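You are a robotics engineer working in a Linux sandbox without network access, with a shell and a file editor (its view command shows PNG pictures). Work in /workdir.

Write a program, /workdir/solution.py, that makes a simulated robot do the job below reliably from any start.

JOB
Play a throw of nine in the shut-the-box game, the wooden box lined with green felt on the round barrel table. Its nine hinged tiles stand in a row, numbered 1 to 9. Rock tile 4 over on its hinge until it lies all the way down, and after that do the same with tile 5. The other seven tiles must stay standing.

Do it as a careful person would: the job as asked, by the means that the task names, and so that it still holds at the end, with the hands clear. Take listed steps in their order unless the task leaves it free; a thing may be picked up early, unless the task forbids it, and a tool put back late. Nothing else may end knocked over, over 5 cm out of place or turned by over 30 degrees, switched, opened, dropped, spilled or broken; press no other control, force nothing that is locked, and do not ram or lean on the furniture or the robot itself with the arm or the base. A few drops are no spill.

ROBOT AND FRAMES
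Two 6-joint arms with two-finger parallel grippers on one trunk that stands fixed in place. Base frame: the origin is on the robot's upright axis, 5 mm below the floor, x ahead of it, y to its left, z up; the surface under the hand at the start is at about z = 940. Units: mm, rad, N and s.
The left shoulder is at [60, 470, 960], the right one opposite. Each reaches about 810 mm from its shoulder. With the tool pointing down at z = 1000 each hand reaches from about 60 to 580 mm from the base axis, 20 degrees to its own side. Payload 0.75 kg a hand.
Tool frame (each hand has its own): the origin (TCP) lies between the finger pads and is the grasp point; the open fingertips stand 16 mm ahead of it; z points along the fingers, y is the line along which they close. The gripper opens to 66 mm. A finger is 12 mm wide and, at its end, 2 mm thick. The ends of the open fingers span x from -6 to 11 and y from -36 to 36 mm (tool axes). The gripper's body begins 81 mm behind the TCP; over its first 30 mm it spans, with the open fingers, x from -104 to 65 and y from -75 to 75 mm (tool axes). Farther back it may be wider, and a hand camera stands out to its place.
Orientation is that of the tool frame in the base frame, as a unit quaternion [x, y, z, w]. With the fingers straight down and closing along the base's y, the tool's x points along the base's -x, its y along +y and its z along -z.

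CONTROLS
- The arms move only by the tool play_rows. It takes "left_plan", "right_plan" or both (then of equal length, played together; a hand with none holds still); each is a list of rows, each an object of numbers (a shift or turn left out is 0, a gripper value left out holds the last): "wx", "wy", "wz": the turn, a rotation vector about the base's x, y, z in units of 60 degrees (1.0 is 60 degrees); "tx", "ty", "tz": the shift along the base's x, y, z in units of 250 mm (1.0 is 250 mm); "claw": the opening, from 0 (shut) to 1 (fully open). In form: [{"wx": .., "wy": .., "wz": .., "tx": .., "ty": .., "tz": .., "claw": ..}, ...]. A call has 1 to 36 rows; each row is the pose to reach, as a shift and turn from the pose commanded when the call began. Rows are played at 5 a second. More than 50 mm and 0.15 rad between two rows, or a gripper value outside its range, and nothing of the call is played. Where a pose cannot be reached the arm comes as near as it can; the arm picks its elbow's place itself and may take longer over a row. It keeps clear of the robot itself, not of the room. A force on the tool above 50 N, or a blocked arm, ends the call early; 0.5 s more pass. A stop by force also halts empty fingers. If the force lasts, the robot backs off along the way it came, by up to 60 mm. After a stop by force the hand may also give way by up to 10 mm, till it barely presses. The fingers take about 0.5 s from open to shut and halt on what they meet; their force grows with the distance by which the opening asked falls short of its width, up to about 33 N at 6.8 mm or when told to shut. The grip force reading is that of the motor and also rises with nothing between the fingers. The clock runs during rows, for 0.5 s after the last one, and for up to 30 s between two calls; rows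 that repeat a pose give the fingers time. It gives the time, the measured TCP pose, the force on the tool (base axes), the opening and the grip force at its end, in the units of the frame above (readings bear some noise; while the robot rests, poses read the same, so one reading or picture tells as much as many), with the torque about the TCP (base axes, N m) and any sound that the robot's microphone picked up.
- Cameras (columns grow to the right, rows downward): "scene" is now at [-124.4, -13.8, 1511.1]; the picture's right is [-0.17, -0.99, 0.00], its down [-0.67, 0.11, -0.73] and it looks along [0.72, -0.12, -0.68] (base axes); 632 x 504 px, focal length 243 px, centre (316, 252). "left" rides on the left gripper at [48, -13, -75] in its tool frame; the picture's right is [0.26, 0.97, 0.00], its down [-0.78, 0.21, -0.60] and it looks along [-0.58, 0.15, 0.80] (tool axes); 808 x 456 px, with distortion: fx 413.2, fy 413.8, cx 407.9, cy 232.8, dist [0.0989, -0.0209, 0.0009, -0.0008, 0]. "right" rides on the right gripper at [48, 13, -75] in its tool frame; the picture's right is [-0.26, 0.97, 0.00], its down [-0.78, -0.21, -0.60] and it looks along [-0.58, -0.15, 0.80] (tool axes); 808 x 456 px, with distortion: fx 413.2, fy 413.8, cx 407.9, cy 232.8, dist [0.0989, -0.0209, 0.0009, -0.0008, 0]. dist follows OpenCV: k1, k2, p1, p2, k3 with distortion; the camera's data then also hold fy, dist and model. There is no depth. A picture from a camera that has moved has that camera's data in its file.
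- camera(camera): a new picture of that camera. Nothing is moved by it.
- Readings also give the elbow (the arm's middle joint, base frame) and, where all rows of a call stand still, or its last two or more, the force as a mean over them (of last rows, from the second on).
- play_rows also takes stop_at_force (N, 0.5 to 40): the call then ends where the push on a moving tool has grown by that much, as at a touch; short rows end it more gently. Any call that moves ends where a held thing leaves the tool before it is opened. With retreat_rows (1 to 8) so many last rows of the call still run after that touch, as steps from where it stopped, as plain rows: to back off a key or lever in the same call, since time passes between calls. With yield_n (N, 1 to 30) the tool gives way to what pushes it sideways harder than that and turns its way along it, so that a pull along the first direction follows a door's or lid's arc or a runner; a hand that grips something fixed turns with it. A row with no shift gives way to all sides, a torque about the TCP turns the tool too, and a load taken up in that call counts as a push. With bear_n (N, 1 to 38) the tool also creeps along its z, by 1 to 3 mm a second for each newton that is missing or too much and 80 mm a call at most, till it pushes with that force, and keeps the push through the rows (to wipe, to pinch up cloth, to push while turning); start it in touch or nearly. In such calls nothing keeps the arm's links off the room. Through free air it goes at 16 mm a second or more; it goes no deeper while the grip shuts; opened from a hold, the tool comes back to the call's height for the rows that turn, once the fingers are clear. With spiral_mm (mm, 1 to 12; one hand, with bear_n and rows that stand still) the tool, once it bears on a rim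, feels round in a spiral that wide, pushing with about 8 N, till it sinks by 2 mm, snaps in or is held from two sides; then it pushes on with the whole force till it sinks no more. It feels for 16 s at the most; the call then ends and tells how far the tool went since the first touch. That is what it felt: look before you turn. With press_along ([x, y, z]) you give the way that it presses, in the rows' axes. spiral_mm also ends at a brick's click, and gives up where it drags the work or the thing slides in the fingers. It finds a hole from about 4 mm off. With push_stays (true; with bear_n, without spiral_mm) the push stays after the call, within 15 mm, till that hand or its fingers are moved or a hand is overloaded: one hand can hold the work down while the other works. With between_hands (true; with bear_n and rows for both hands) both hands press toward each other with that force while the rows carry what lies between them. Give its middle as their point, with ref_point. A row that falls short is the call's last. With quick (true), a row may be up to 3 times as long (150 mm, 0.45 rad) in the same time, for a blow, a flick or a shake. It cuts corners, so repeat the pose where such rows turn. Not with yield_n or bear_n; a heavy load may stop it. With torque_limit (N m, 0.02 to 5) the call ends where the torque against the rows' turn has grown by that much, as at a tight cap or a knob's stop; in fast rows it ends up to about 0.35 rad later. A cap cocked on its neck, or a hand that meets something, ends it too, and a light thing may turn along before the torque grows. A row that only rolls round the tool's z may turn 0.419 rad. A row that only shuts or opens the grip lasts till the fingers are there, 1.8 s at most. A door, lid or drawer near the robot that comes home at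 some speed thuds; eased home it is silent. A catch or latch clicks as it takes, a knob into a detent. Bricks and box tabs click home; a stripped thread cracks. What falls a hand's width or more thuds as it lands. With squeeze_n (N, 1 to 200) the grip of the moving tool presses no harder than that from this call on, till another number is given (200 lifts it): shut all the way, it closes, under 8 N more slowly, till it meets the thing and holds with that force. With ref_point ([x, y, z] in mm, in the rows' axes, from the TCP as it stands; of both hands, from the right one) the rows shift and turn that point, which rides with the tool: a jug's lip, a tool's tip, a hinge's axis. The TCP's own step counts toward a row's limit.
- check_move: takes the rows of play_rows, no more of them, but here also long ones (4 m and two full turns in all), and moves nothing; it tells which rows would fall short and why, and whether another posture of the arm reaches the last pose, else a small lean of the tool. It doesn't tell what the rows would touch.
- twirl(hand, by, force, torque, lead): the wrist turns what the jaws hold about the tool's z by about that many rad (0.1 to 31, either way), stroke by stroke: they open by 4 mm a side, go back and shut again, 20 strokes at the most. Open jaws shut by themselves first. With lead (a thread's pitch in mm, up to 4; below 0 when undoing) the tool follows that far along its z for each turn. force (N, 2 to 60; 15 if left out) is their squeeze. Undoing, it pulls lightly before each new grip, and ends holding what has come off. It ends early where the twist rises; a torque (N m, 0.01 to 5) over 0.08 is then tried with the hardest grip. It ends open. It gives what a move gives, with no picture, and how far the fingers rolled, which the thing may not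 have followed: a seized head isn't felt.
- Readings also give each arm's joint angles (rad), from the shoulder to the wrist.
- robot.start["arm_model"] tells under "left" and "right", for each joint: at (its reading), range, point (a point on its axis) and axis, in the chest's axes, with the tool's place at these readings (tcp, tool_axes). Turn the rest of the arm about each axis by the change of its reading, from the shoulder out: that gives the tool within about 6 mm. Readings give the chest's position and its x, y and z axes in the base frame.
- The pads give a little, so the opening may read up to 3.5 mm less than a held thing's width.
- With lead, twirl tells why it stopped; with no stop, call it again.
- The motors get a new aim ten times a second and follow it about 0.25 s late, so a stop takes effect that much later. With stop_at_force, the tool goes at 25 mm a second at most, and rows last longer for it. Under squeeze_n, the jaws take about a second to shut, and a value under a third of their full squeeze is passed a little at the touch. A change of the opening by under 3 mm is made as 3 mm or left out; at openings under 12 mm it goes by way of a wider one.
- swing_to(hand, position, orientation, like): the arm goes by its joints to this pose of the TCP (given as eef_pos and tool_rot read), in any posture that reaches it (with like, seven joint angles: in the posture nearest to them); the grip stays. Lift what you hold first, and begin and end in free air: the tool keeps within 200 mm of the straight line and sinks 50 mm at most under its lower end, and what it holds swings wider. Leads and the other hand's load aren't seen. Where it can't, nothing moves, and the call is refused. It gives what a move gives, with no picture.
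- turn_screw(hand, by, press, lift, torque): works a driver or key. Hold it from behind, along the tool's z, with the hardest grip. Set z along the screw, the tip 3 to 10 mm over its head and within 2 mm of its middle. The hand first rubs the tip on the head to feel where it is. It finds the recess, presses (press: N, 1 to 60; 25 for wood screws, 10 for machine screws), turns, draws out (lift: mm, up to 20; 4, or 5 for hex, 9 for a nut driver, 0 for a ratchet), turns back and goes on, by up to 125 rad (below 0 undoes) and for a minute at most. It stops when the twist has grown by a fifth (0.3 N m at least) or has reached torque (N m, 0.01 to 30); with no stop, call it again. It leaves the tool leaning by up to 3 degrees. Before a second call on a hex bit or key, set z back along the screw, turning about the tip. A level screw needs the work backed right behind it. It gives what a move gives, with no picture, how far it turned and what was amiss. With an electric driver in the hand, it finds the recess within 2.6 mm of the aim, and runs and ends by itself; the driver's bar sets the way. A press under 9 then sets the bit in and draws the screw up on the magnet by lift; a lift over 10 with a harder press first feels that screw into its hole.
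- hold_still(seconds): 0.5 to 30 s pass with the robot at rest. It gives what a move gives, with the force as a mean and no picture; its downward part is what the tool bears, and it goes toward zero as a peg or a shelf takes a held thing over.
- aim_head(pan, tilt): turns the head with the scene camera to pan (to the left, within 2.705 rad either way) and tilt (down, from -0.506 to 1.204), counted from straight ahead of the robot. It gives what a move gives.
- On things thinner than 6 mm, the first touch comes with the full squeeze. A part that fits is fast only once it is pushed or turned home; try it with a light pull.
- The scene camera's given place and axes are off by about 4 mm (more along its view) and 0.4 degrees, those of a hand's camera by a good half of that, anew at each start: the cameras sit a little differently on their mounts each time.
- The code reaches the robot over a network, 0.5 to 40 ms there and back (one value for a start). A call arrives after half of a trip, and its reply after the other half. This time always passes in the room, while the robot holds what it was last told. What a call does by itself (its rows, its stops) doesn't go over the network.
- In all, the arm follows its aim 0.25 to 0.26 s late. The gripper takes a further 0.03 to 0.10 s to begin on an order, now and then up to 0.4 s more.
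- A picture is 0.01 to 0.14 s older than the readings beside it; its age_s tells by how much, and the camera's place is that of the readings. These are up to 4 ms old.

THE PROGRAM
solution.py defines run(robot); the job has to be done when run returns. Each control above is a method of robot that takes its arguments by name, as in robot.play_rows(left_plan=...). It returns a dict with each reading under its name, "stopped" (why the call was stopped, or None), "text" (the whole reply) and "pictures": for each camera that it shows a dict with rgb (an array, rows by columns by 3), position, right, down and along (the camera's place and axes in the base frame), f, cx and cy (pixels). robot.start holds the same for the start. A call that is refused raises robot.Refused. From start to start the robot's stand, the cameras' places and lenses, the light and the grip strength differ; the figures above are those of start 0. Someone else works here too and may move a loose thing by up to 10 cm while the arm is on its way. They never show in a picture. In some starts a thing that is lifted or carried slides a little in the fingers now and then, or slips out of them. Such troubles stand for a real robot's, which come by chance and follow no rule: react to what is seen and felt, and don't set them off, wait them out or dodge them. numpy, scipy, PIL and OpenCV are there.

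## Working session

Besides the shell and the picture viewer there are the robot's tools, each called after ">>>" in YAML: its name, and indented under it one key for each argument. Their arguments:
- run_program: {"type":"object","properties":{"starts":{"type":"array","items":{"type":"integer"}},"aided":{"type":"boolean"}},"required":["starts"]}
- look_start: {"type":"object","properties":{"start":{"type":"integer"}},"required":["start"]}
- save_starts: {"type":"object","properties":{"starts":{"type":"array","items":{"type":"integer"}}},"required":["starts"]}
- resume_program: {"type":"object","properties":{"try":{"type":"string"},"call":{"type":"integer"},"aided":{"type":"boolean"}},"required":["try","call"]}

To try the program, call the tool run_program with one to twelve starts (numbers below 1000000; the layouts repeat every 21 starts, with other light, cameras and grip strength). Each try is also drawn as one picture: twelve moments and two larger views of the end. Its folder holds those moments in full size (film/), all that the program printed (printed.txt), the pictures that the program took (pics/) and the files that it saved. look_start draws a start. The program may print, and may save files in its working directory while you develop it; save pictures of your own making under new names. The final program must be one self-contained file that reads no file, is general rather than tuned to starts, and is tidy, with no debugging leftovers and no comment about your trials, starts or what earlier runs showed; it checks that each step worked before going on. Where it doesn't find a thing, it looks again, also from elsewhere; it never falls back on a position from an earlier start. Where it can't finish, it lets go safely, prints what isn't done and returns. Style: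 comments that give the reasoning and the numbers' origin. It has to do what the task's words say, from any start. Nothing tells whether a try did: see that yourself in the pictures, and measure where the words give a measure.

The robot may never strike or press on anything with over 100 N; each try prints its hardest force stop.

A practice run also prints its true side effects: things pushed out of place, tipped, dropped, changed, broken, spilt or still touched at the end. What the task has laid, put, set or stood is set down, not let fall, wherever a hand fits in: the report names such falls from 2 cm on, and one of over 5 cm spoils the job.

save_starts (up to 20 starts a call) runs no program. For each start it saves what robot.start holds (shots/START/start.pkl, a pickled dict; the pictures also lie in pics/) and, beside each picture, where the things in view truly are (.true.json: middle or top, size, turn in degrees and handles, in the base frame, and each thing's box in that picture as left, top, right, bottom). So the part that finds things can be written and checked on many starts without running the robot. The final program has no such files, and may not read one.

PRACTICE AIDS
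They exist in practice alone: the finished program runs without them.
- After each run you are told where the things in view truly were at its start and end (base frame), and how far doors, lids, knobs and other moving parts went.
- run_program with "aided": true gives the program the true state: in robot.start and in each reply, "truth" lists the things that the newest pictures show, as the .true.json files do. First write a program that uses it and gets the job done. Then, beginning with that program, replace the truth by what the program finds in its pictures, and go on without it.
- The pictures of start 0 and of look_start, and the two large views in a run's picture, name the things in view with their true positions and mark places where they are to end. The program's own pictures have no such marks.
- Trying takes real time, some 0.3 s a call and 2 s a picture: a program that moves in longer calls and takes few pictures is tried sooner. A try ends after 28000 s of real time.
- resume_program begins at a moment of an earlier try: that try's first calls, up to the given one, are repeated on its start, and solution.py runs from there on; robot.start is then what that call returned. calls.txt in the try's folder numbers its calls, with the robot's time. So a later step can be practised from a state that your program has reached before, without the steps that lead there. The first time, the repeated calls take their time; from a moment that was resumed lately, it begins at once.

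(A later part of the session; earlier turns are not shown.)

```bash
cd /workdir && cat src/a_vision.py
```

```text
from collections import namedtuple

import cv2
import numpy as np
from scipy.spatial.transform import Rotation

# ---------------------------------------------------------------------------
# The game's shape
#
# Box frame (mm): origin under the box's middle, x along the row from tile 1 to
# tile 9, y from the felt ("front") to the tiles ("rear"), z up.  The sizes are
# the game's own.  Where it stands comes from the pictures alone.
# ---------------------------------------------------------------------------
BOX_HALF = np.array([170.0, 100.0])
WALL_THICK, WALL_HIGH, WALL_ROUND = 10.0, 29.5, 4.0
FLOOR_Z, FELT_END = 8.0, 15.0
TILES = range(1, 10)
TILE_PITCH, HINGE_Y, HINGE_Z = 34.0, 60.0, 22.0
TILE_WIDE, TILE_THICK, TILE_FOOT, TILE_TOP, TILE_ROUND = 26.0, 6.0, -4.0, 45.5, 0.5
TILE_LEAN = 20.0    # degrees that a standing tile (hinge angle 0) leans to the rear
TILE_DOWN = 105.0   # hinge angle at which a tile lies on its stop

# A finger's end in the tool frame (mm).  Behind it the finger widens like a
# pyramid, up to a round knuckle on the camera's side.
TIP = np.array([8.2, 0.0, 15.2])   # the corner nearest to the camera; paths are given for it
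TIP_WIDE, TIP_THICK = 9.7, 2.6
FLARE_NEAR, FLARE_FAR, FLARE_OUTER, FLARE_INNER = 0.2, 0.36, 0.44, 0.1   # per mm behind the end
OPEN_WIDTH = 66.0

POINT_SPACING = 0.012   # rad between the sample points of an edge: 5 px in a hand camera

Block = namedtuple("Block", "centre axes half rounding")
Edges = namedtuple("Edges", "points directions")
Pose = namedtuple("Pose", "axes place")
Fit = namedtuple("Fit", "pose evidence share")


def turn(rotation_vector):
    return Rotation.from_rotvec(rotation_vector).as_matrix()


def turn_between(start, end):
    return Rotation.from_matrix(end @ start.T).as_rotvec()


def tile_point(tile, angle, along, back=0.0):
    """The point `along` a tile from its hinge and `back` behind its middle plane."""
    lean = np.radians(TILE_LEAN - angle)
    return np.array([TILE_PITCH * (tile - 5),
                     HINGE_Y + along * np.sin(lean) + back * np.cos(lean),
                     HINGE_Z + along * np.cos(lean) - back * np.sin(lean)])


def tile_block(tile, angle):
    return Block(tile_point(tile, angle, (TILE_FOOT + TILE_TOP) / 2),
                 turn([np.radians(angle - TILE_LEAN), 0, 0]),
                 np.array([TILE_WIDE, TILE_THICK, TILE_TOP - TILE_FOOT]) / 2, TILE_ROUND)


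def wall_block(across, side):
    """The wall at the low (side -1) or high (side 1) end of axis `across`."""
    centre, half = np.array([0, 0, WALL_HIGH / 2]), np.r_[BOX_HALF, WALL_HIGH / 2]
    centre[across] = side * (BOX_HALF[across] - WALL_THICK / 2)
    half[across] = WALL_THICK / 2
    return Block(centre, np.eye(3), half, WALL_ROUND)


def line(start, end):
    """A straight edge as points 1 mm apart."""
    start, end = np.array(start, float), np.array(end, float)
    length = np.linalg.norm(end - start)
    direction = (end - start) / length
    steps = np.arange(0, length, 1.0)[:, None]
    return Edges(start + steps * direction, np.ones_like(steps) * direction)


def join(parts):
    parts = [Edges(np.zeros((0, 3)), np.zeros((0, 3))), *parts]
    return Edges(*(np.vstack(column) for column in zip(*parts)))


def block_edges(block, eye, axis):
    """Those rounded edges along `axis` that face the eye."""
    parts = []
    way, radius = block.axes[:, axis], block.rounding
    reach = way * (block.half[axis] - 3 * radius)
    i, j = (axis + 1) % 3, (axis + 2) % 3
    for first in (block.axes[:, i], -block.axes[:, i]):
        for second in (block.axes[:, j], -block.axes[:, j]):
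            core = (block.centre + first * (block.half[i] - radius)
                    + second * (block.half[j] - radius))
            sight = eye - core - way * ((eye - core) @ way)
            distance = np.linalg.norm(sight)
            least, most = sorted([sight @ first, sight @ second])
            if least <= radius < most:
                # An outline: it lies where the line of sight grazes the rounding.
                outward = np.cross(way, sight / distance)
                outward *= np.sign(outward @ (first + second))
            elif least > 0.25 * distance and radius <= TILE_ROUND:
                # A crease between two faces in view.  The walls' are too blunt to show.
                outward = (first + second) / np.sqrt(2)
            else:
                continue
            middle = core + radius * outward
            if middle[2] > FLOOR_Z:
                parts.append(line(middle - reach, middle + reach))
    return join(parts)


def tile_edges(block, eye):
    return join([block_edges(block, eye, 0), block_edges(block, eye, 2)])


def visible(edges, blocks, eye):
    """Thins the points evenly as seen from `eye` and drops those that a block hides."""
    sight = edges.points - eye
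    apart = np.linalg.norm(np.cross(sight, edges.directions), axis=1) / (sight ** 2).sum(1)
    kept = np.diff(np.floor(np.cumsum(apart) / POINT_SPACING), prepend=0) > 0
    edges = Edges(edges.points[kept], edges.directions[kept])
    seen = np.ones(len(edges.points), bool)
    for block in blocks:
        start = (edges.points - block.centre) @ block.axes
        way = (eye - edges.points) @ block.axes + 1e-9
        half = block.half - 0.4 * block.rounding - 0.3   # else a block hides its own outline
        bounds = np.sort([(-half - start) / way, (half - start) / way], axis=0)
        enters, leaves = bounds[0].max(1), bounds[1].min(1)
        seen &= (enters > leaves) | (leaves < 0) | (enters > 1)
    return Edges(edges.points[seen], edges.directions[seen])


def box_blocks(angles):
    return ([tile_block(tile, angle) for tile, angle in angles.items()]
            + [wall_block(across, side) for across in (0, 1) for side in (-1, 1)])


def box_edges(angles, eye):
    """All edges of the game that show from `eye`, with the tiles at these hinge angles."""
    (x, y), (inner_x, inner_y) = BOX_HALF, BOX_HALF - WALL_THICK
    parts = [tile_edges(tile_block(tile, angle), eye) for tile, angle in angles.items()]
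    for felt_y in (-inner_y, FELT_END):
        parts.append(line([10 - inner_x, felt_y, FLOOR_Z], [inner_x - 10, felt_y, FLOOR_Z]))
    for side in (-1, 1):
        parts += [block_edges(wall_block(0, side), eye, 1),
                  block_edges(wall_block(1, side), eye, 0),
                  line([side * inner_x, 10 - inner_y, FLOOR_Z],
                       [side * inner_x, FELT_END - 5, FLOOR_Z]),
                  line([side * x, 12 - y, 0], [side * x, y - 12, 0]),
                  line([12 - x, side * y, 0], [x - 12, side * y, 0])]
    return visible(join(parts), box_blocks(angles), eye)


def finger_corners(side, width, behind):
    """A finger's corners `behind` its end: near outer, near inner, far outer, far inner."""
    return np.array([[x, side * (width / 2 + y), TIP[2] - behind]
                     for x in (TIP[0] + FLARE_NEAR * behind, TIP[0] - TIP_WIDE - FLARE_FAR * behind)
                     for y in (TIP_THICK + FLARE_OUTER * behind, FLARE_INNER * behind)])


def finger_edges(width):
    """The outlines of both open fingers as their own camera sees them."""
    parts = []
    for side in (-1, 1):
        end, front, back = (finger_corners(side, width, behind) for behind in (0, 2, 30))
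        parts += [line(front[0], back[0]), line(front[3], back[3]),
                  line(0.8 * end[1] + 0.2 * end[3], 0.2 * end[1] + 0.8 * end[3])]
    return join(parts)


# ---------------------------------------------------------------------------
# Fitting a shape's edges to a picture
#
# Colours and light vary too much to go by, so only edges count.
# ---------------------------------------------------------------------------
EDGE_FLOOR = 0.02    # change of log brightness per pixel below which grain drowns an edge
EDGE_BINS = 8        # edge directions told apart in the coarse search
CHANCE = 0.25        # how well a point in the wrong place matches on average


class Picture:
    """A camera's picture without its lens distortion, with the edges in it."""

    def __init__(self, shot):
        self.focal = np.array([shot["f"], shot.get("fy", shot["f"])])
        self.centre = np.array([shot["cx"], shot["cy"]])
        axes = np.c_[shot["right"], shot["down"], shot["along"]]
        self.pose = Pose(Rotation.from_matrix(axes).as_matrix(), np.array(shot["position"], float))
        rgb = np.asarray(shot["rgb"], np.float32)
        self.size = np.array(rgb.shape[1::-1])
        lens = np.vstack([np.c_[np.diag(self.focal), self.centre], [0, 0, 1]])
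        source, _ = cv2.initUndistortRectifyMap(lens, np.array(shot.get("dist", np.zeros(5)), float),
                                                None, lens, rgb.shape[1::-1], cv2.CV_32FC2)
        self.usable = ((source > 2) & (source < self.size - 3)).all(2).astype(np.uint8)
        self.usable[[0, -1]] = self.usable[:, [0, -1]] = 0
        # In the logarithm an edge is as strong in shade as in light; the 20 tames dark grain.
        self.shade = np.log(20 + cv2.remap(rgb, source, None, cv2.INTER_LINEAR,
                                           borderMode=cv2.BORDER_REPLICATE))
        smooth = cv2.GaussianBlur(self.shade, (0, 0), 1.0)
        self.slopes = [cv2.Sobel(smooth, -1, 1, 0) / 8, cv2.Sobel(smooth, -1, 0, 1) / 8]

    def project(self, points, pose):
        """Pixels of the points; the pose may be a stack of poses."""
        seen = (points - pose.place[..., None, :]) @ pose.axes
        depth = np.maximum(seen[..., 2:], 1.0)
        return seen[..., :2] / depth * self.focal + self.centre - 0.5

    def lookup(self, pixels):
        """Row and column of each pixel; those outside go to the unusable border."""
        whole = np.clip(pixels + 0.5, 0, self.size - 1).astype(int)
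        return whole[..., 1], whole[..., 0]

    def normals(self, edges, pose):
        pixels = self.project(edges.points, pose)
        way = self.project(edges.points + 0.5 * edges.directions, pose) - pixels
        way /= np.linalg.norm(way, axis=1, keepdims=True) + 1e-9
        return pixels, np.c_[-way[:, 1], way[:, 0]]

    def mask_fingers(self, mount, width):
        """Marks what the hand's own fingers and knuckles cover as unusable."""
        for side in (-1, 1):
            blade = np.vstack([finger_corners(side, width, behind) for behind in (0, 62)])
            knuckle = np.array([[x, side * (width / 2 + y), z] for y in (0, 24)
                                for x, z in ((0, -44), (22, -44), (31, -52), (0, -68))])
            for part in (blade, knuckle):
                hull = cv2.convexHull(self.project(part, mount).astype(np.int32))
                cv2.fillConvexPoly(self.usable, hull, 0)
                cv2.polylines(self.usable, [hull], True, 0, 12)

    def nearness(self, widths):
        """For each width (px), how near each pixel is to an edge of each direction.

        What the neighbourhood scores anyway is taken off, so that clutter doesn't attract.
        """
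        gx, gy = self.slopes
        direction = 0.5 * np.arctan2(2 * (gx * gy).sum(2), (gx * gx - gy * gy).sum(2))
        strength = np.minimum(100 / EDGE_FLOOR * np.sqrt((gx * gx + gy * gy).sum(2)), 30000)
        found = cv2.Canny((strength * np.cos(direction)).astype(np.int16),
                          (strength * np.sin(direction)).astype(np.int16), 100, 200, L2gradient=True)
        maps = [[] for _ in widths]
        for index in range(EDGE_BINS):
            aligned = np.abs(np.sin(direction - np.pi * index / EDGE_BINS)) < 0.3
            distance = cv2.distanceTransform(1 - (found > 0) * aligned * self.usable, cv2.DIST_L2, 3)
            for stack, width in zip(maps, widths):
                near = np.exp(-0.5 * (np.minimum(distance, 99) / width) ** 2)
                stack.append((near - 0.7 * cv2.blur(near, (61, 61))) * self.usable)
        return np.array(maps)

    def match(self, edges, pose, width):
        """Looks across each model edge for the nearest picture edge of its direction.

        Returns those edges' pixels, the normals, a weight from 0 to 1, and what is in view.
        """
        pixels, normals = self.normals(edges, pose)
        in_view = self.usable[self.lookup(pixels)] > 0
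        if not in_view.any():
            return pixels, normals, np.zeros(len(pixels)), in_view
        steps = np.arange(-3 * width, 3 * width + 0.01, 0.5)
        probes = (pixels[:, None] + steps[:, None] * normals[:, None]).astype(np.float32)
        gx, gy = (cv2.remap(slope, probes, None, cv2.INTER_LINEAR) for slope in self.slopes)
        nx, ny = normals.T[:, :, None, None]
        across = ((gx * nx + gy * ny) ** 2).sum(2)
        askew = ((gy * nx - gx * ny) ** 2).sum(2)
        peak = (across >= np.roll(across, 1, 1)) & (across > np.roll(across, -1, 1))
        # The 16 halves the weight of an edge that runs 14 degrees off.
        quality = peak * across / (across + 16 * askew + EDGE_FLOOR ** 2)
        quality *= np.exp(-0.5 * (steps / width) ** 2) * self.usable[self.lookup(probes)]
        best = steps[quality.argmax(1)]
        return pixels + best[:, None] * normals, normals, quality.max(1) * in_view, in_view

    def evidence(self, edges, pose):
        """How much better than chance the edges match, and the share of them that does."""
        *_, weights, in_view = self.match(edges, pose, 1.5)
        return weights.sum() - CHANCE * in_view.sum(), weights.sum() / max(in_view.sum(), 1)


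class Search:
    """Finds the camera's pose in a shape's frame, near a guess.

    A change of pose is six numbers: a turn about `pivot` and a shift, each
    counted in its expected `spread` (degrees, mm).
    """

    def __init__(self, picture, edges_from, guess, pivot, spread):
        self.picture, self.edges_from, self.guess, self.pivot = picture, edges_from, guess, pivot
        self.spread = np.r_[np.radians(spread[:3]), spread[3:]]

    def pose(self, change):
        change = change * self.spread
        turned = turn(change[..., :3])
        return Pose(turned @ self.guess.axes,
                    self.pivot + turned @ (self.guess.place - self.pivot) + change[..., 3:])

    def pixel_rates(self, points, change):
        """How far the points' pixels move with each of the six numbers."""
        pixels = self.picture.project(points, self.pose(change + 0.01 * np.eye(7, 6, -1)))
        return (pixels[1:] - pixels[0]) / 0.01

    def candidates(self, draws, count=10):
        """Scores many random poses roughly; returns the best that differ from each other."""
        picture, random = self.picture, np.random.default_rng(0)
        edges = self.edges_from(self.guess.place)
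        pixels, normals = picture.normals(edges, self.guess)
        near = np.flatnonzero((np.abs(pixels - picture.size / 2) < picture.size / 2 + 60).all(1))
        if len(near) == 0:
            return []
        near = random.permutation(near)[:300]
        points = edges.points[near]
        bins = np.rint(np.arctan2(*normals[near].T[::-1]) / np.pi * EDGE_BINS).astype(int) % EDGE_BINS

        def score(changes, nearness):
            return np.concatenate([
                nearness[(bins, *picture.lookup(picture.project(points, self.pose(part))))].sum(1)
                for part in np.array_split(changes, 1 + len(changes) // 1000)])

        rough, fine = picture.nearness((6.0, 3.0))
        changes = 1.2 * random.normal(size=(draws, 6))
        changes = changes[np.argsort(-score(changes, rough))[:150]]
        # Each then climbs by random steps that move the points a few pixels.
        rates = self.pixel_rates(points, np.zeros(6)).reshape(6, -1)
        metric = rates @ rates.T / len(points)
        for step in (4.0, 3.0, 2.0):
            stride = np.linalg.cholesky(np.linalg.inv(metric / step ** 2 + 4 * np.eye(6)))
            trials = changes[:, None] + random.normal(size=(len(changes), 25, 6)) @ stride.T
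            trials[:, 0] = changes
            scores = score(trials.reshape(-1, 6), fine).reshape(len(changes), -1)
            changes = trials[np.arange(len(changes)), scores.argmax(1)]
        distinct = []
        for change in changes[np.argsort(-scores.max(1))]:
            if all((change - other) @ metric @ (change - other) > 8 ** 2 for other in distinct):
                distinct.append(change)
        return distinct[:count]

    def refine(self, change):
        """Least squares on the nearest edges, sought in an ever narrower band."""
        for width in (4, 3, 2, 2, 1.5):
            edges = self.edges_from(self.pose(change).place)
            found, normals, weights, _ = self.picture.match(edges, self.pose(change), width)
            rates = (self.pixel_rates(edges.points, change) * normals).sum(2)
            for _ in range(3):
                misses = ((found - self.picture.project(edges.points, self.pose(change))) * normals).sum(1)
                # An edge's points err together, so each counts as if 3 px unsure.
                pull = rates * weights / (1 + (2 * misses / width) ** 2) / 3 ** 2
                change = change + np.linalg.solve(pull @ rates.T + np.eye(6), pull @ misses - change)
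        pose = self.pose(change)
        return Fit(pose, *self.picture.evidence(self.edges_from(pose.place), pose))

    def best(self, draws):
        fits = [self.refine(change) for change in [np.zeros(6), *self.candidates(draws)]]
        return max(fits, key=lambda fit: fit.evidence)


def measure_tile(picture, pose, angles, tile):
    """A tile's hinge angle, or None where too little of the tile shows."""
    others = box_blocks({other: angle for other, angle in angles.items() if other != tile})

    def evidence(angle):
        edges = tile_edges(tile_block(tile, angle), pose.place)
        return picture.evidence(visible(edges, others, pose.place), pose)[0]

    rough = max(np.arange(0, TILE_DOWN + 1, 1.5), key=evidence)
    angle = max(rough + np.arange(-1, 1.1, 0.5), key=evidence)
    return float(angle) if evidence(angle) > 4 else None


def felt_spots(picture, count=3):
    """Box poses (base frame) at which a patch of the felt's size is greener than its rim."""
    cell, table = 4.0, 940.0   # mm; the felt's height is only needed roughly here
    xs, ys = np.arange(150, 1050, cell), np.arange(-550, 450, cell)
    grid = np.stack([*np.meshgrid(xs, ys), np.full((len(ys), len(xs)), table + FLOOR_Z)], -1)
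    pixels = picture.project(grid.reshape(-1, 3), picture.pose).reshape(len(ys), len(xs), 2)
    green = cv2.remap(picture.shade[..., 1] - picture.shade[..., 0], pixels.astype(np.float32),
                      None, cv2.INTER_LINEAR, borderMode=cv2.BORDER_REPLICATE)
    around = np.stack(np.meshgrid(*[np.arange(-220, 221, cell)] * 2), -1)
    front = WALL_THICK - BOX_HALF[1]
    half = np.array([BOX_HALF[0] - WALL_THICK, (FELT_END - front) / 2])
    yaws, scores = np.radians(np.arange(-40, 41, 4)), []
    for yaw in yaws:
        local = around @ turn([0, 0, yaw])[:2, :2] - [0, (FELT_END + front) / 2]
        outside = (np.abs(local) - half).max(2)
        felt, rim = outside < 0, (outside > 0) & (outside < 25)
        scores.append(cv2.filter2D(green, -1, felt / felt.sum() - rim / rim.sum()))
    scores, spots = np.array(scores), []
    for _ in range(count):
        index, row, column = np.unravel_index(scores.argmax(), scores.shape)
        spots.append(Pose(turn([0, 0, yaws[index]]), np.array([xs[column], ys[row], table])))
        scores[:, np.hypot(*(grid[..., :2] - spots[-1].place[:2]).transpose(2, 0, 1)) < 80] = -np.inf
    return spots


def seen_from(frame, pose):
    """The pose in the axes of `frame`."""
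    return Pose(frame.axes.T @ pose.axes, frame.axes.T @ (pose.place - frame.place))


def frame_holding(pose, local):
    """The frame in which `pose` reads as `local`."""
    axes = pose.axes @ local.axes.T
    return Pose(axes, pose.place - axes @ local.place)


def find_box(picture, angles):
    """The box's pose in the base frame from the head's picture, and how well it fits."""
    fits = [Search(picture, lambda eye: box_edges(angles, eye), seen_from(spot, picture.pose),
                   np.zeros(3), [0.3, 0.3, 3, 10, 10, 6]).best(1000)
            for spot in felt_spots(picture)]
    fit = max(fits, key=lambda fit: fit.evidence)
    box = frame_holding(picture.pose, fit.pose)
    yaw = np.arctan2(box.axes[1, 0], box.axes[0, 0])
    return Pose(turn([0, 0, yaw]), box.place), fit
```

```bash
cd /workdir && cat src/b_arm.py src/c_game.py dev/trace.py dev/build.sh
```

```text
# ---------------------------------------------------------------------------
# An arm
# ---------------------------------------------------------------------------
SHOULDERS = {"left": np.array([60.0, 470.0, 960.0]), "right": np.array([60.0, -470.0, 960.0])}
WRIST = np.array([0.0, 0.0, -200.0])   # the wrist's centre in the tool frame, from the arm model
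UP = np.array([0.0, 0.0, 1.0])


def attitude(heading, tilt):
    """Tool axes with the fingers tilted from straight down toward a heading (degrees).

    The fingers close level, and the camera rides on their low side.
    """
    return turn([0, 0, np.radians(heading)]) @ turn([0, np.pi - np.radians(tilt), 0])


class Arm:
    """Moves one fingertip in the base frame.

    The readings are off by millimetres and degrees, so pictures keep a
    correction up to date: `offset` for the tip and `twist` for the axes.
    """

    def __init__(self, robot, side):
        self.robot, self.side, self.shoulder = robot, side, SHOULDERS[side]
        self.offset, self.twist = np.zeros(3), np.eye(3)
        self.take_readings(robot.start)
        self.told_mount = seen_from(self.tool, Picture(robot.start["pictures"][side]).pose)
        self.mount = self.told_mount

    def take_readings(self, reply):
        self.tool = Pose(Rotation.from_quat(reply[self.side + "_tool_rot"]).as_matrix(),
                         np.array(reply[self.side + "_eef_pos"]))
        self.width = reply[self.side + "_grip_width"]

    @property
    def tip(self):
        return self.tool.place + self.tool.axes @ TIP + self.offset

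    def camera_pose(self):
        axes = self.twist @ self.tool.axes
        return Pose(axes @ self.mount.axes, self.tip + axes @ (self.mount.place - TIP))

    def correct(self, camera):
        """Takes on the correction by which the camera comes to lie where it was found."""
        true = frame_holding(camera, self.mount)
        self.offset = self.offset + true.place + true.axes @ TIP - self.tip
        self.twist = true.axes @ self.tool.axes.T

    def picture(self):
        picture = Picture(self.robot.camera(camera=self.side)["pictures"][self.side])
        self.tool = frame_holding(picture.pose, self.told_mount)   # it may have crept on since
        return picture

    def calibrate(self, picture):
        """Finds how the camera sits on its mount, by the open fingers' outlines."""
        guess = self.told_mount
        fit = Search(picture, lambda eye: finger_edges(OPEN_WIDTH), guess, guess.place,
                     [0.25] * 3 + [2.5] * 3).best(2000)
        if fit.share > 0.6:
            self.mount = fit.pose
        return fit.share > 0.6

    def bearing(self, point):
        return np.degrees(np.arctan2(*(point - self.shoulder)[1::-1]))

    def least_tilt(self, point, heading, least):
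        """The steepest fingers, from `least` degrees on, with which the tip gets to the point.

        The wrist reaches 605 mm from the shoulder.  Near that, joint friction reads
        as a large force, so the last 35 mm are only spent to avoid very flat fingers.
        """
        for tilt in range(least, 81):
            wrist = point - self.offset + attitude(heading, tilt) @ (WRIST - TIP)
            if np.linalg.norm(wrist - self.shoulder) <= np.interp(tilt, [40, 70], [570, 592]):
                return tilt
        raise Trouble(f"the {self.side} arm does not reach that far")

    def play(self, rows):
        reply = self.robot.play_rows(**{self.side + "_plan": rows})
        self.take_readings(reply)
        return reply

    def step(self, tip, axes):
        """Shifts the command by what the pose still lacks.

        Joint friction holds the tool up to 30 mm off its command.  Adding each
        remaining error to the command winds that up and never overshoots.
        """
        shift = tip - self.offset - axes @ TIP - self.tool.place
        rotation = turn_between(self.tool.axes, axes)
        # Rows may be 50 mm and 0.15 rad apart; small moves are near things and go slower.
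        count = int(1 + max(np.linalg.norm(shift) / 35, np.linalg.norm(rotation) / 0.11,
                            min(np.linalg.norm(shift) / 8, 4)))
        whole = np.r_[shift / 250, rotation / np.radians(60)]
        shares = [*np.arange(1, count + 1) / count, 1.0]
        return self.play([dict(zip(("tx", "ty", "tz", "wx", "wy", "wz"), (share * whole).tolist()))
                          for share in shares])

    def move(self, tip, axes, within=4.0):
        for _ in range(8):
            self.step(tip, axes)
            if np.linalg.norm(self.tip - tip) < within:
                return
        if np.linalg.norm(self.tip - tip) > within + 10:
            raise Trouble(f"the {self.side} hand is held up")

    def lift(self, height):
        """Raises the tip by turning the shoulder alone.

        The shoulder has the most friction.  Unless it is already on its way up,
        it lags when the arm draws back, and the tip dips by some 25 mm.
        """
        out = self.tool.place + self.tool.axes @ WRIST - self.shoulder
        hinge = np.cross(out, UP) / np.linalg.norm(out[:2])
        swing = turn(hinge * height / np.cross(hinge, self.tip - self.shoulder)[2])
        self.move(self.shoulder + swing @ (self.tip - self.shoulder), swing @ self.tool.axes,
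                  within=height / 3)

    def grip(self, width):
        if abs(self.width - width) > 3:
            self.play([{"claw": width / OPEN_WIDTH}] * 4)


# ---------------------------------------------------------------------------
# The job
# ---------------------------------------------------------------------------
THROW = (4, 5)
PARKED = {"left": np.array([270.0, 400.0, 1140.0]), "right": np.array([270.0, -400.0, 1140.0])}
# Tip (box frame), heading and tilt from which a hand's camera sees the whole row.
VIEWS = {"right": [([-145, -15, 115], 36, 30), ([-120, -55, 135], 45, 32)],
         "left": [([-135, 140, 105], -42, 33), ([-110, 175, 115], -50, 36)]}
WIDE, NARROW = [3] * 3 + [12] * 3, [1.2] * 3 + [4] * 3


class Trouble(Exception):
    """A step did not work out."""


class Game:
    def __init__(self, robot):
        self.robot = robot
        self.left, self.right = Arm(robot, "left"), Arm(robot, "right")
        self.angles = dict.fromkeys(TILES, 0.0)
        self.box = None

    def to_base(self, point):
        return self.box.place + self.box.axes @ np.asarray(point, float)

    def tip_of(self, arm):
        return self.box.axes.T @ (arm.tip - self.box.place)

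    @property
    def yaw(self):
        return np.degrees(np.arctan2(self.box.axes[1, 0], self.box.axes[0, 0]))

    # ----- seeing -----

    def park(self):
        for arm in (self.left, self.right):
            arm.move(PARKED[arm.side], attitude(0, 0), within=30)

    def find(self):
        self.park()
        for pan, tilt in ((-0.1, 0.68), (0.3, 0.8), (-0.5, 0.8)):
            self.robot.aim_head(pan=pan, tilt=tilt)
            picture = Picture(self.robot.camera(camera="scene")["pictures"]["scene"])
            box, fit = find_box(picture, self.angles)
            if fit.share > 0.35:
                self.box = box
                return
        raise Trouble("the game is not in view")

    def look(self, arm, spread, measure=()):
        picture = arm.picture()
        picture.mask_fingers(arm.mount, arm.width)
        angles = dict(self.angles)
        search = Search(picture, lambda eye: box_edges(angles, eye),
                        seen_from(self.box, arm.camera_pose()), self.tip_of(arm), spread)
        fit = search.best(20000 if spread is WIDE else 4000)
        found = {tile: measure_tile(picture, fit.pose, angles, tile) for tile in measure}
        found = {tile: angle for tile, angle in found.items() if angle is not None}
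        self.last = picture, fit, found
        if fit.share < 0.42 or fit.evidence < 30:
            return None
        self.angles.update(found)
        arm.correct(Pose(self.box.axes @ fit.pose.axes, self.to_base(fit.pose.place)))
        return found

    def survey(self, arm):
        for tip, heading, tilt in VIEWS[arm.side]:
            tip, heading = self.to_base(tip), self.yaw + heading
            arm.move(tip, attitude(heading, arm.least_tilt(tip, heading, tilt)), within=12)
            arm.grip(OPEN_WIDTH)
            if self.look(arm, WIDE, TILES) is not None:
                return
        raise Trouble("the game is not where it was")

    # ----- acting -----

    def hold(self):
        arm, x, y = self.right, -30.0, WALL_THICK / 2 - BOX_HALF[1]
        axes = attitude(self.yaw, arm.least_tilt(self.to_base([x, y, 55]), self.yaw, 30))
        arm.move(self.to_base([x - 40, y, 85]), axes, within=8)
        self.look(arm, NARROW)
        arm.move(self.to_base([x - 15, y, 50]), axes)
        self.look(arm, NARROW)
        arm.grip(36)
        arm.move(self.to_base([x, y, 16]), axes, within=2.5)
        arm.grip(0)
        if abs(arm.width - WALL_THICK) > 4:
            raise Trouble("the fingers missed the front wall")

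    def let_go(self):
        arm = self.right
        arm.grip(36)
        arm.lift(20)
        arm.lift(50)

    def tip_over(self, tile):
        arm = self.left
        x = tile_point(tile, 0, 0)[0] + (4.0 if self.angles[tile - 1] < 60 else 0.0)
        heading = arm.bearing(self.to_base([x, 50, 60])) - 12
        for goal in (50, 40, 32):
            end = tile_point(tile, goal, 42, 5)[1]
            tilt = arm.least_tilt(self.to_base([x, end, 60]), heading, 42)
            if tilt <= {50: 52, 40: 60, 32: 90}[goal]:
                break
        axes = attitude(heading, tilt)

        def path(y):
            return self.to_base([x, y, np.interp(y, [62, 84, 100], [60, 53, 55])])

        arm.move(self.to_base([x - 45, 160, 85]), axes, within=10)
        arm.grip(0)
        self.look(arm, NARROW)
        arm.move(self.to_base([x - 18, 122, 62]), axes, within=5)
        self.look(arm, NARROW)
        arm.move(path(100), axes, within=3)
        self.look(arm, NARROW, [tile])
        for count in range(24):
            y = self.tip_of(arm)[1]
            if y < end or self.angles[tile] >= goal:
                break
            arm.step(path(y - 5), axes)
            if count % 2:
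                self.look(arm, NARROW, [tile])
        arm.lift(15)
        arm.move(arm.tip - 50 * axes[:, 2] + 20 * UP, axes, within=15)

    def press(self, tile):
        arm = self.right
        start = self.angles[tile]
        heading = arm.bearing(self.to_base(tile_point(tile, start, TILE_TOP)))

        def go(point, within=None):
            point = self.to_base(point)
            axes = attitude(heading, arm.least_tilt(point, heading, 40))
            arm.move(point, axes, within) if within else arm.step(point, axes)

        def hook(angle):
            return tile_point(tile, angle, TILE_TOP, TILE_THICK / 2) + [1.5, 9, -3]

        go(hook(start) + [-28, -25, 35], 8)
        arm.grip(0)
        self.look(arm, NARROW, [tile])
        go(hook(self.angles[tile]) + [0, 0, 16], 3)
        self.look(arm, NARROW, [tile])
        go(hook(self.angles[tile]) + [0, 0, 6], 3)
        arc = np.arange(self.angles[tile], TILE_DOWN + 1)
        points = np.array([hook(angle) for angle in arc])
        still = 0
        for count in range(30):
            before = self.tip_of(arm)
            angle = arc[np.linalg.norm(points - before, axis=1).argmin()]
            go(hook(angle + 8))
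            still = still + 1 if before[2] - self.tip_of(arm)[2] < 1 else 0
            if still >= (2 if angle > 92 else 7):
                break
            if count % 3 == 2:
                self.look(arm, NARROW, [tile])
        arm.lift(20)
        arm.lift(50)

    def play(self):
        for arm in (self.left, self.right):
            arm.calibrate(Picture(self.robot.start["pictures"][arm.side]))
        self.find()
        self.survey(self.right)
        for tile in THROW:
            for _ in range(4):
                if self.angles[tile] < 22:
                    self.hold()
                    self.survey(self.left)
                    self.tip_over(tile)
                    self.left.move(PARKED["left"], attitude(0, 0), within=30)
                    self.let_go()
                else:
                    self.press(tile)
                self.survey(self.right)
                if self.angles[tile] > TILE_DOWN - 4:
                    break
        self.park()


def run(robot):
    Game(robot).play()


# ======== development tracing ========
import pickle, time
np.set_printoptions(precision=1, suppress=True, linewidth=200)
_N={'one':1,'two':2,'three':3,'four':4,'five':5,'six':6,'seven':7,'eight':8,'nine':9}
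_S={'truth':{},'log':[],'game':None,'box':None}
def _truth(r):
    for x in r.get('truth') or []:
        if 'tile' in x['name']: _S['truth'][_N[x['name'].split()[1]]]=x['now']
        if x['name']=='dice game': _S['box']=(x['centre'][:2],x['yaw'])
def _t(): return str({k:v for k,v in sorted(_S['truth'].items()) if abs(v)>.15})+' '+str(_S['box']) if _S['box'] else ''
_play=Arm.play
def _p(self,rows):
    r=_play(self,rows); _truth(r); g=_S['game']
    d=np.array([rows[-1].get(k,0) for k in('tx','ty','tz')])*250
    print('   ',self.side[0],'d',d,'tip',g.tip_of(self) if g.box else self.tip,'w',self.width,'F',np.array(r[self.side+'_wrist_force']).round(),'q',r[self.side+'_joint angles'][1],r[self.side+'_joint angles'][3],r['stopped'] or '',_t())
    return r
Arm.play=_p
_look=Game.look
def _l(self,arm,spread,measure=(),*a,**k):
    o,tw,A,t=arm.offset.copy(),arm.twist.copy(),dict(self.angles),time.process_time(); g=seen_from(self.box,arm.camera_pose()); tip=self.tip_of(arm)
    out=_look(self,arm,spread,measure,*a,**k); p,f,found=self.last; i=len(_S['log'])
    print('LOOK',i,arm.side,'OK' if out is not None else 'FAIL','ev %.0f share %.2f'%(f.evidence,f.share),'doff',self.box.axes.T@(arm.offset-o),'off',arm.offset,'twist',np.degrees(turn_between(np.eye(3),arm.twist)),'tip',self.tip_of(arm),{n:found.get(n) for n in measure if abs(found.get(n,9))>1},_t(),'%.1fs'%(time.process_time()-t))
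    _S['log'].append(dict(side=arm.side,shot=_S['shot'],mount=tuple(arm.mount),width=arm.width,guess=tuple(g),tip=tip,spread=list(spread),angles=A,truth=dict(_S['truth']),fit=tuple(f.pose),measure=list(measure),ok=out is not None))
    return out
Game.look=_l
def _wrap(name):
    f=getattr(Game,name)
    def w(self,*a,**k):
        print('==',name,*[getattr(x,'side',x) for x in a]); return f(self,*a,**k)
    setattr(Game,name,w)
for _n in('find','survey','hold','let_go','tip_over','press','park','stand_up','withdraw'):
    if hasattr(Game,_n): _wrap(_n)
_init=Game.__init__
def _i(self,robot): _S['game']=self; _init(self,robot)
Game.__init__=_i
_cal=Arm.calibrate
def _c(self,p):
    r=_cal(self,p); print('CAL',self.side,r,self.mount.place-self.told_mount.place); return r
Arm.calibrate=_c
_fb=find_box
def find_box(p,a):
    b,f=_fb(p,a); print('FIND',b.place,np.degrees(np.arctan2(b.axes[1,0],b.axes[0,0])).round(1),'ev %.0f share %.2f'%(f.evidence,f.share),_t()); return b,f
class _Proxy:
    def __init__(s,r): s._r=r; s.n=0
    def __getattr__(s,k): return getattr(s._r,k)
    def camera(s,camera):
        r=s._r.camera(camera=camera); _truth(r); s.n+=1; _S['shot']=dict({k:v for k,v in r['pictures'][camera].items() if k!='rgb'},n=s.n); return r
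_run=run
def run(robot):
    _truth(robot.start)
    try: _run(_Proxy(robot))
    finally: pickle.dump(_S['log'],open('log.pkl','wb'))
cd /workdir; cat src/a_vision.py src/b_arm.py src/c_game.py > solution.py
[ "$1" = final ] || cat dev/trace.py >> solution.py
python3 -c "import solution" && rm -rf __pycache__
```

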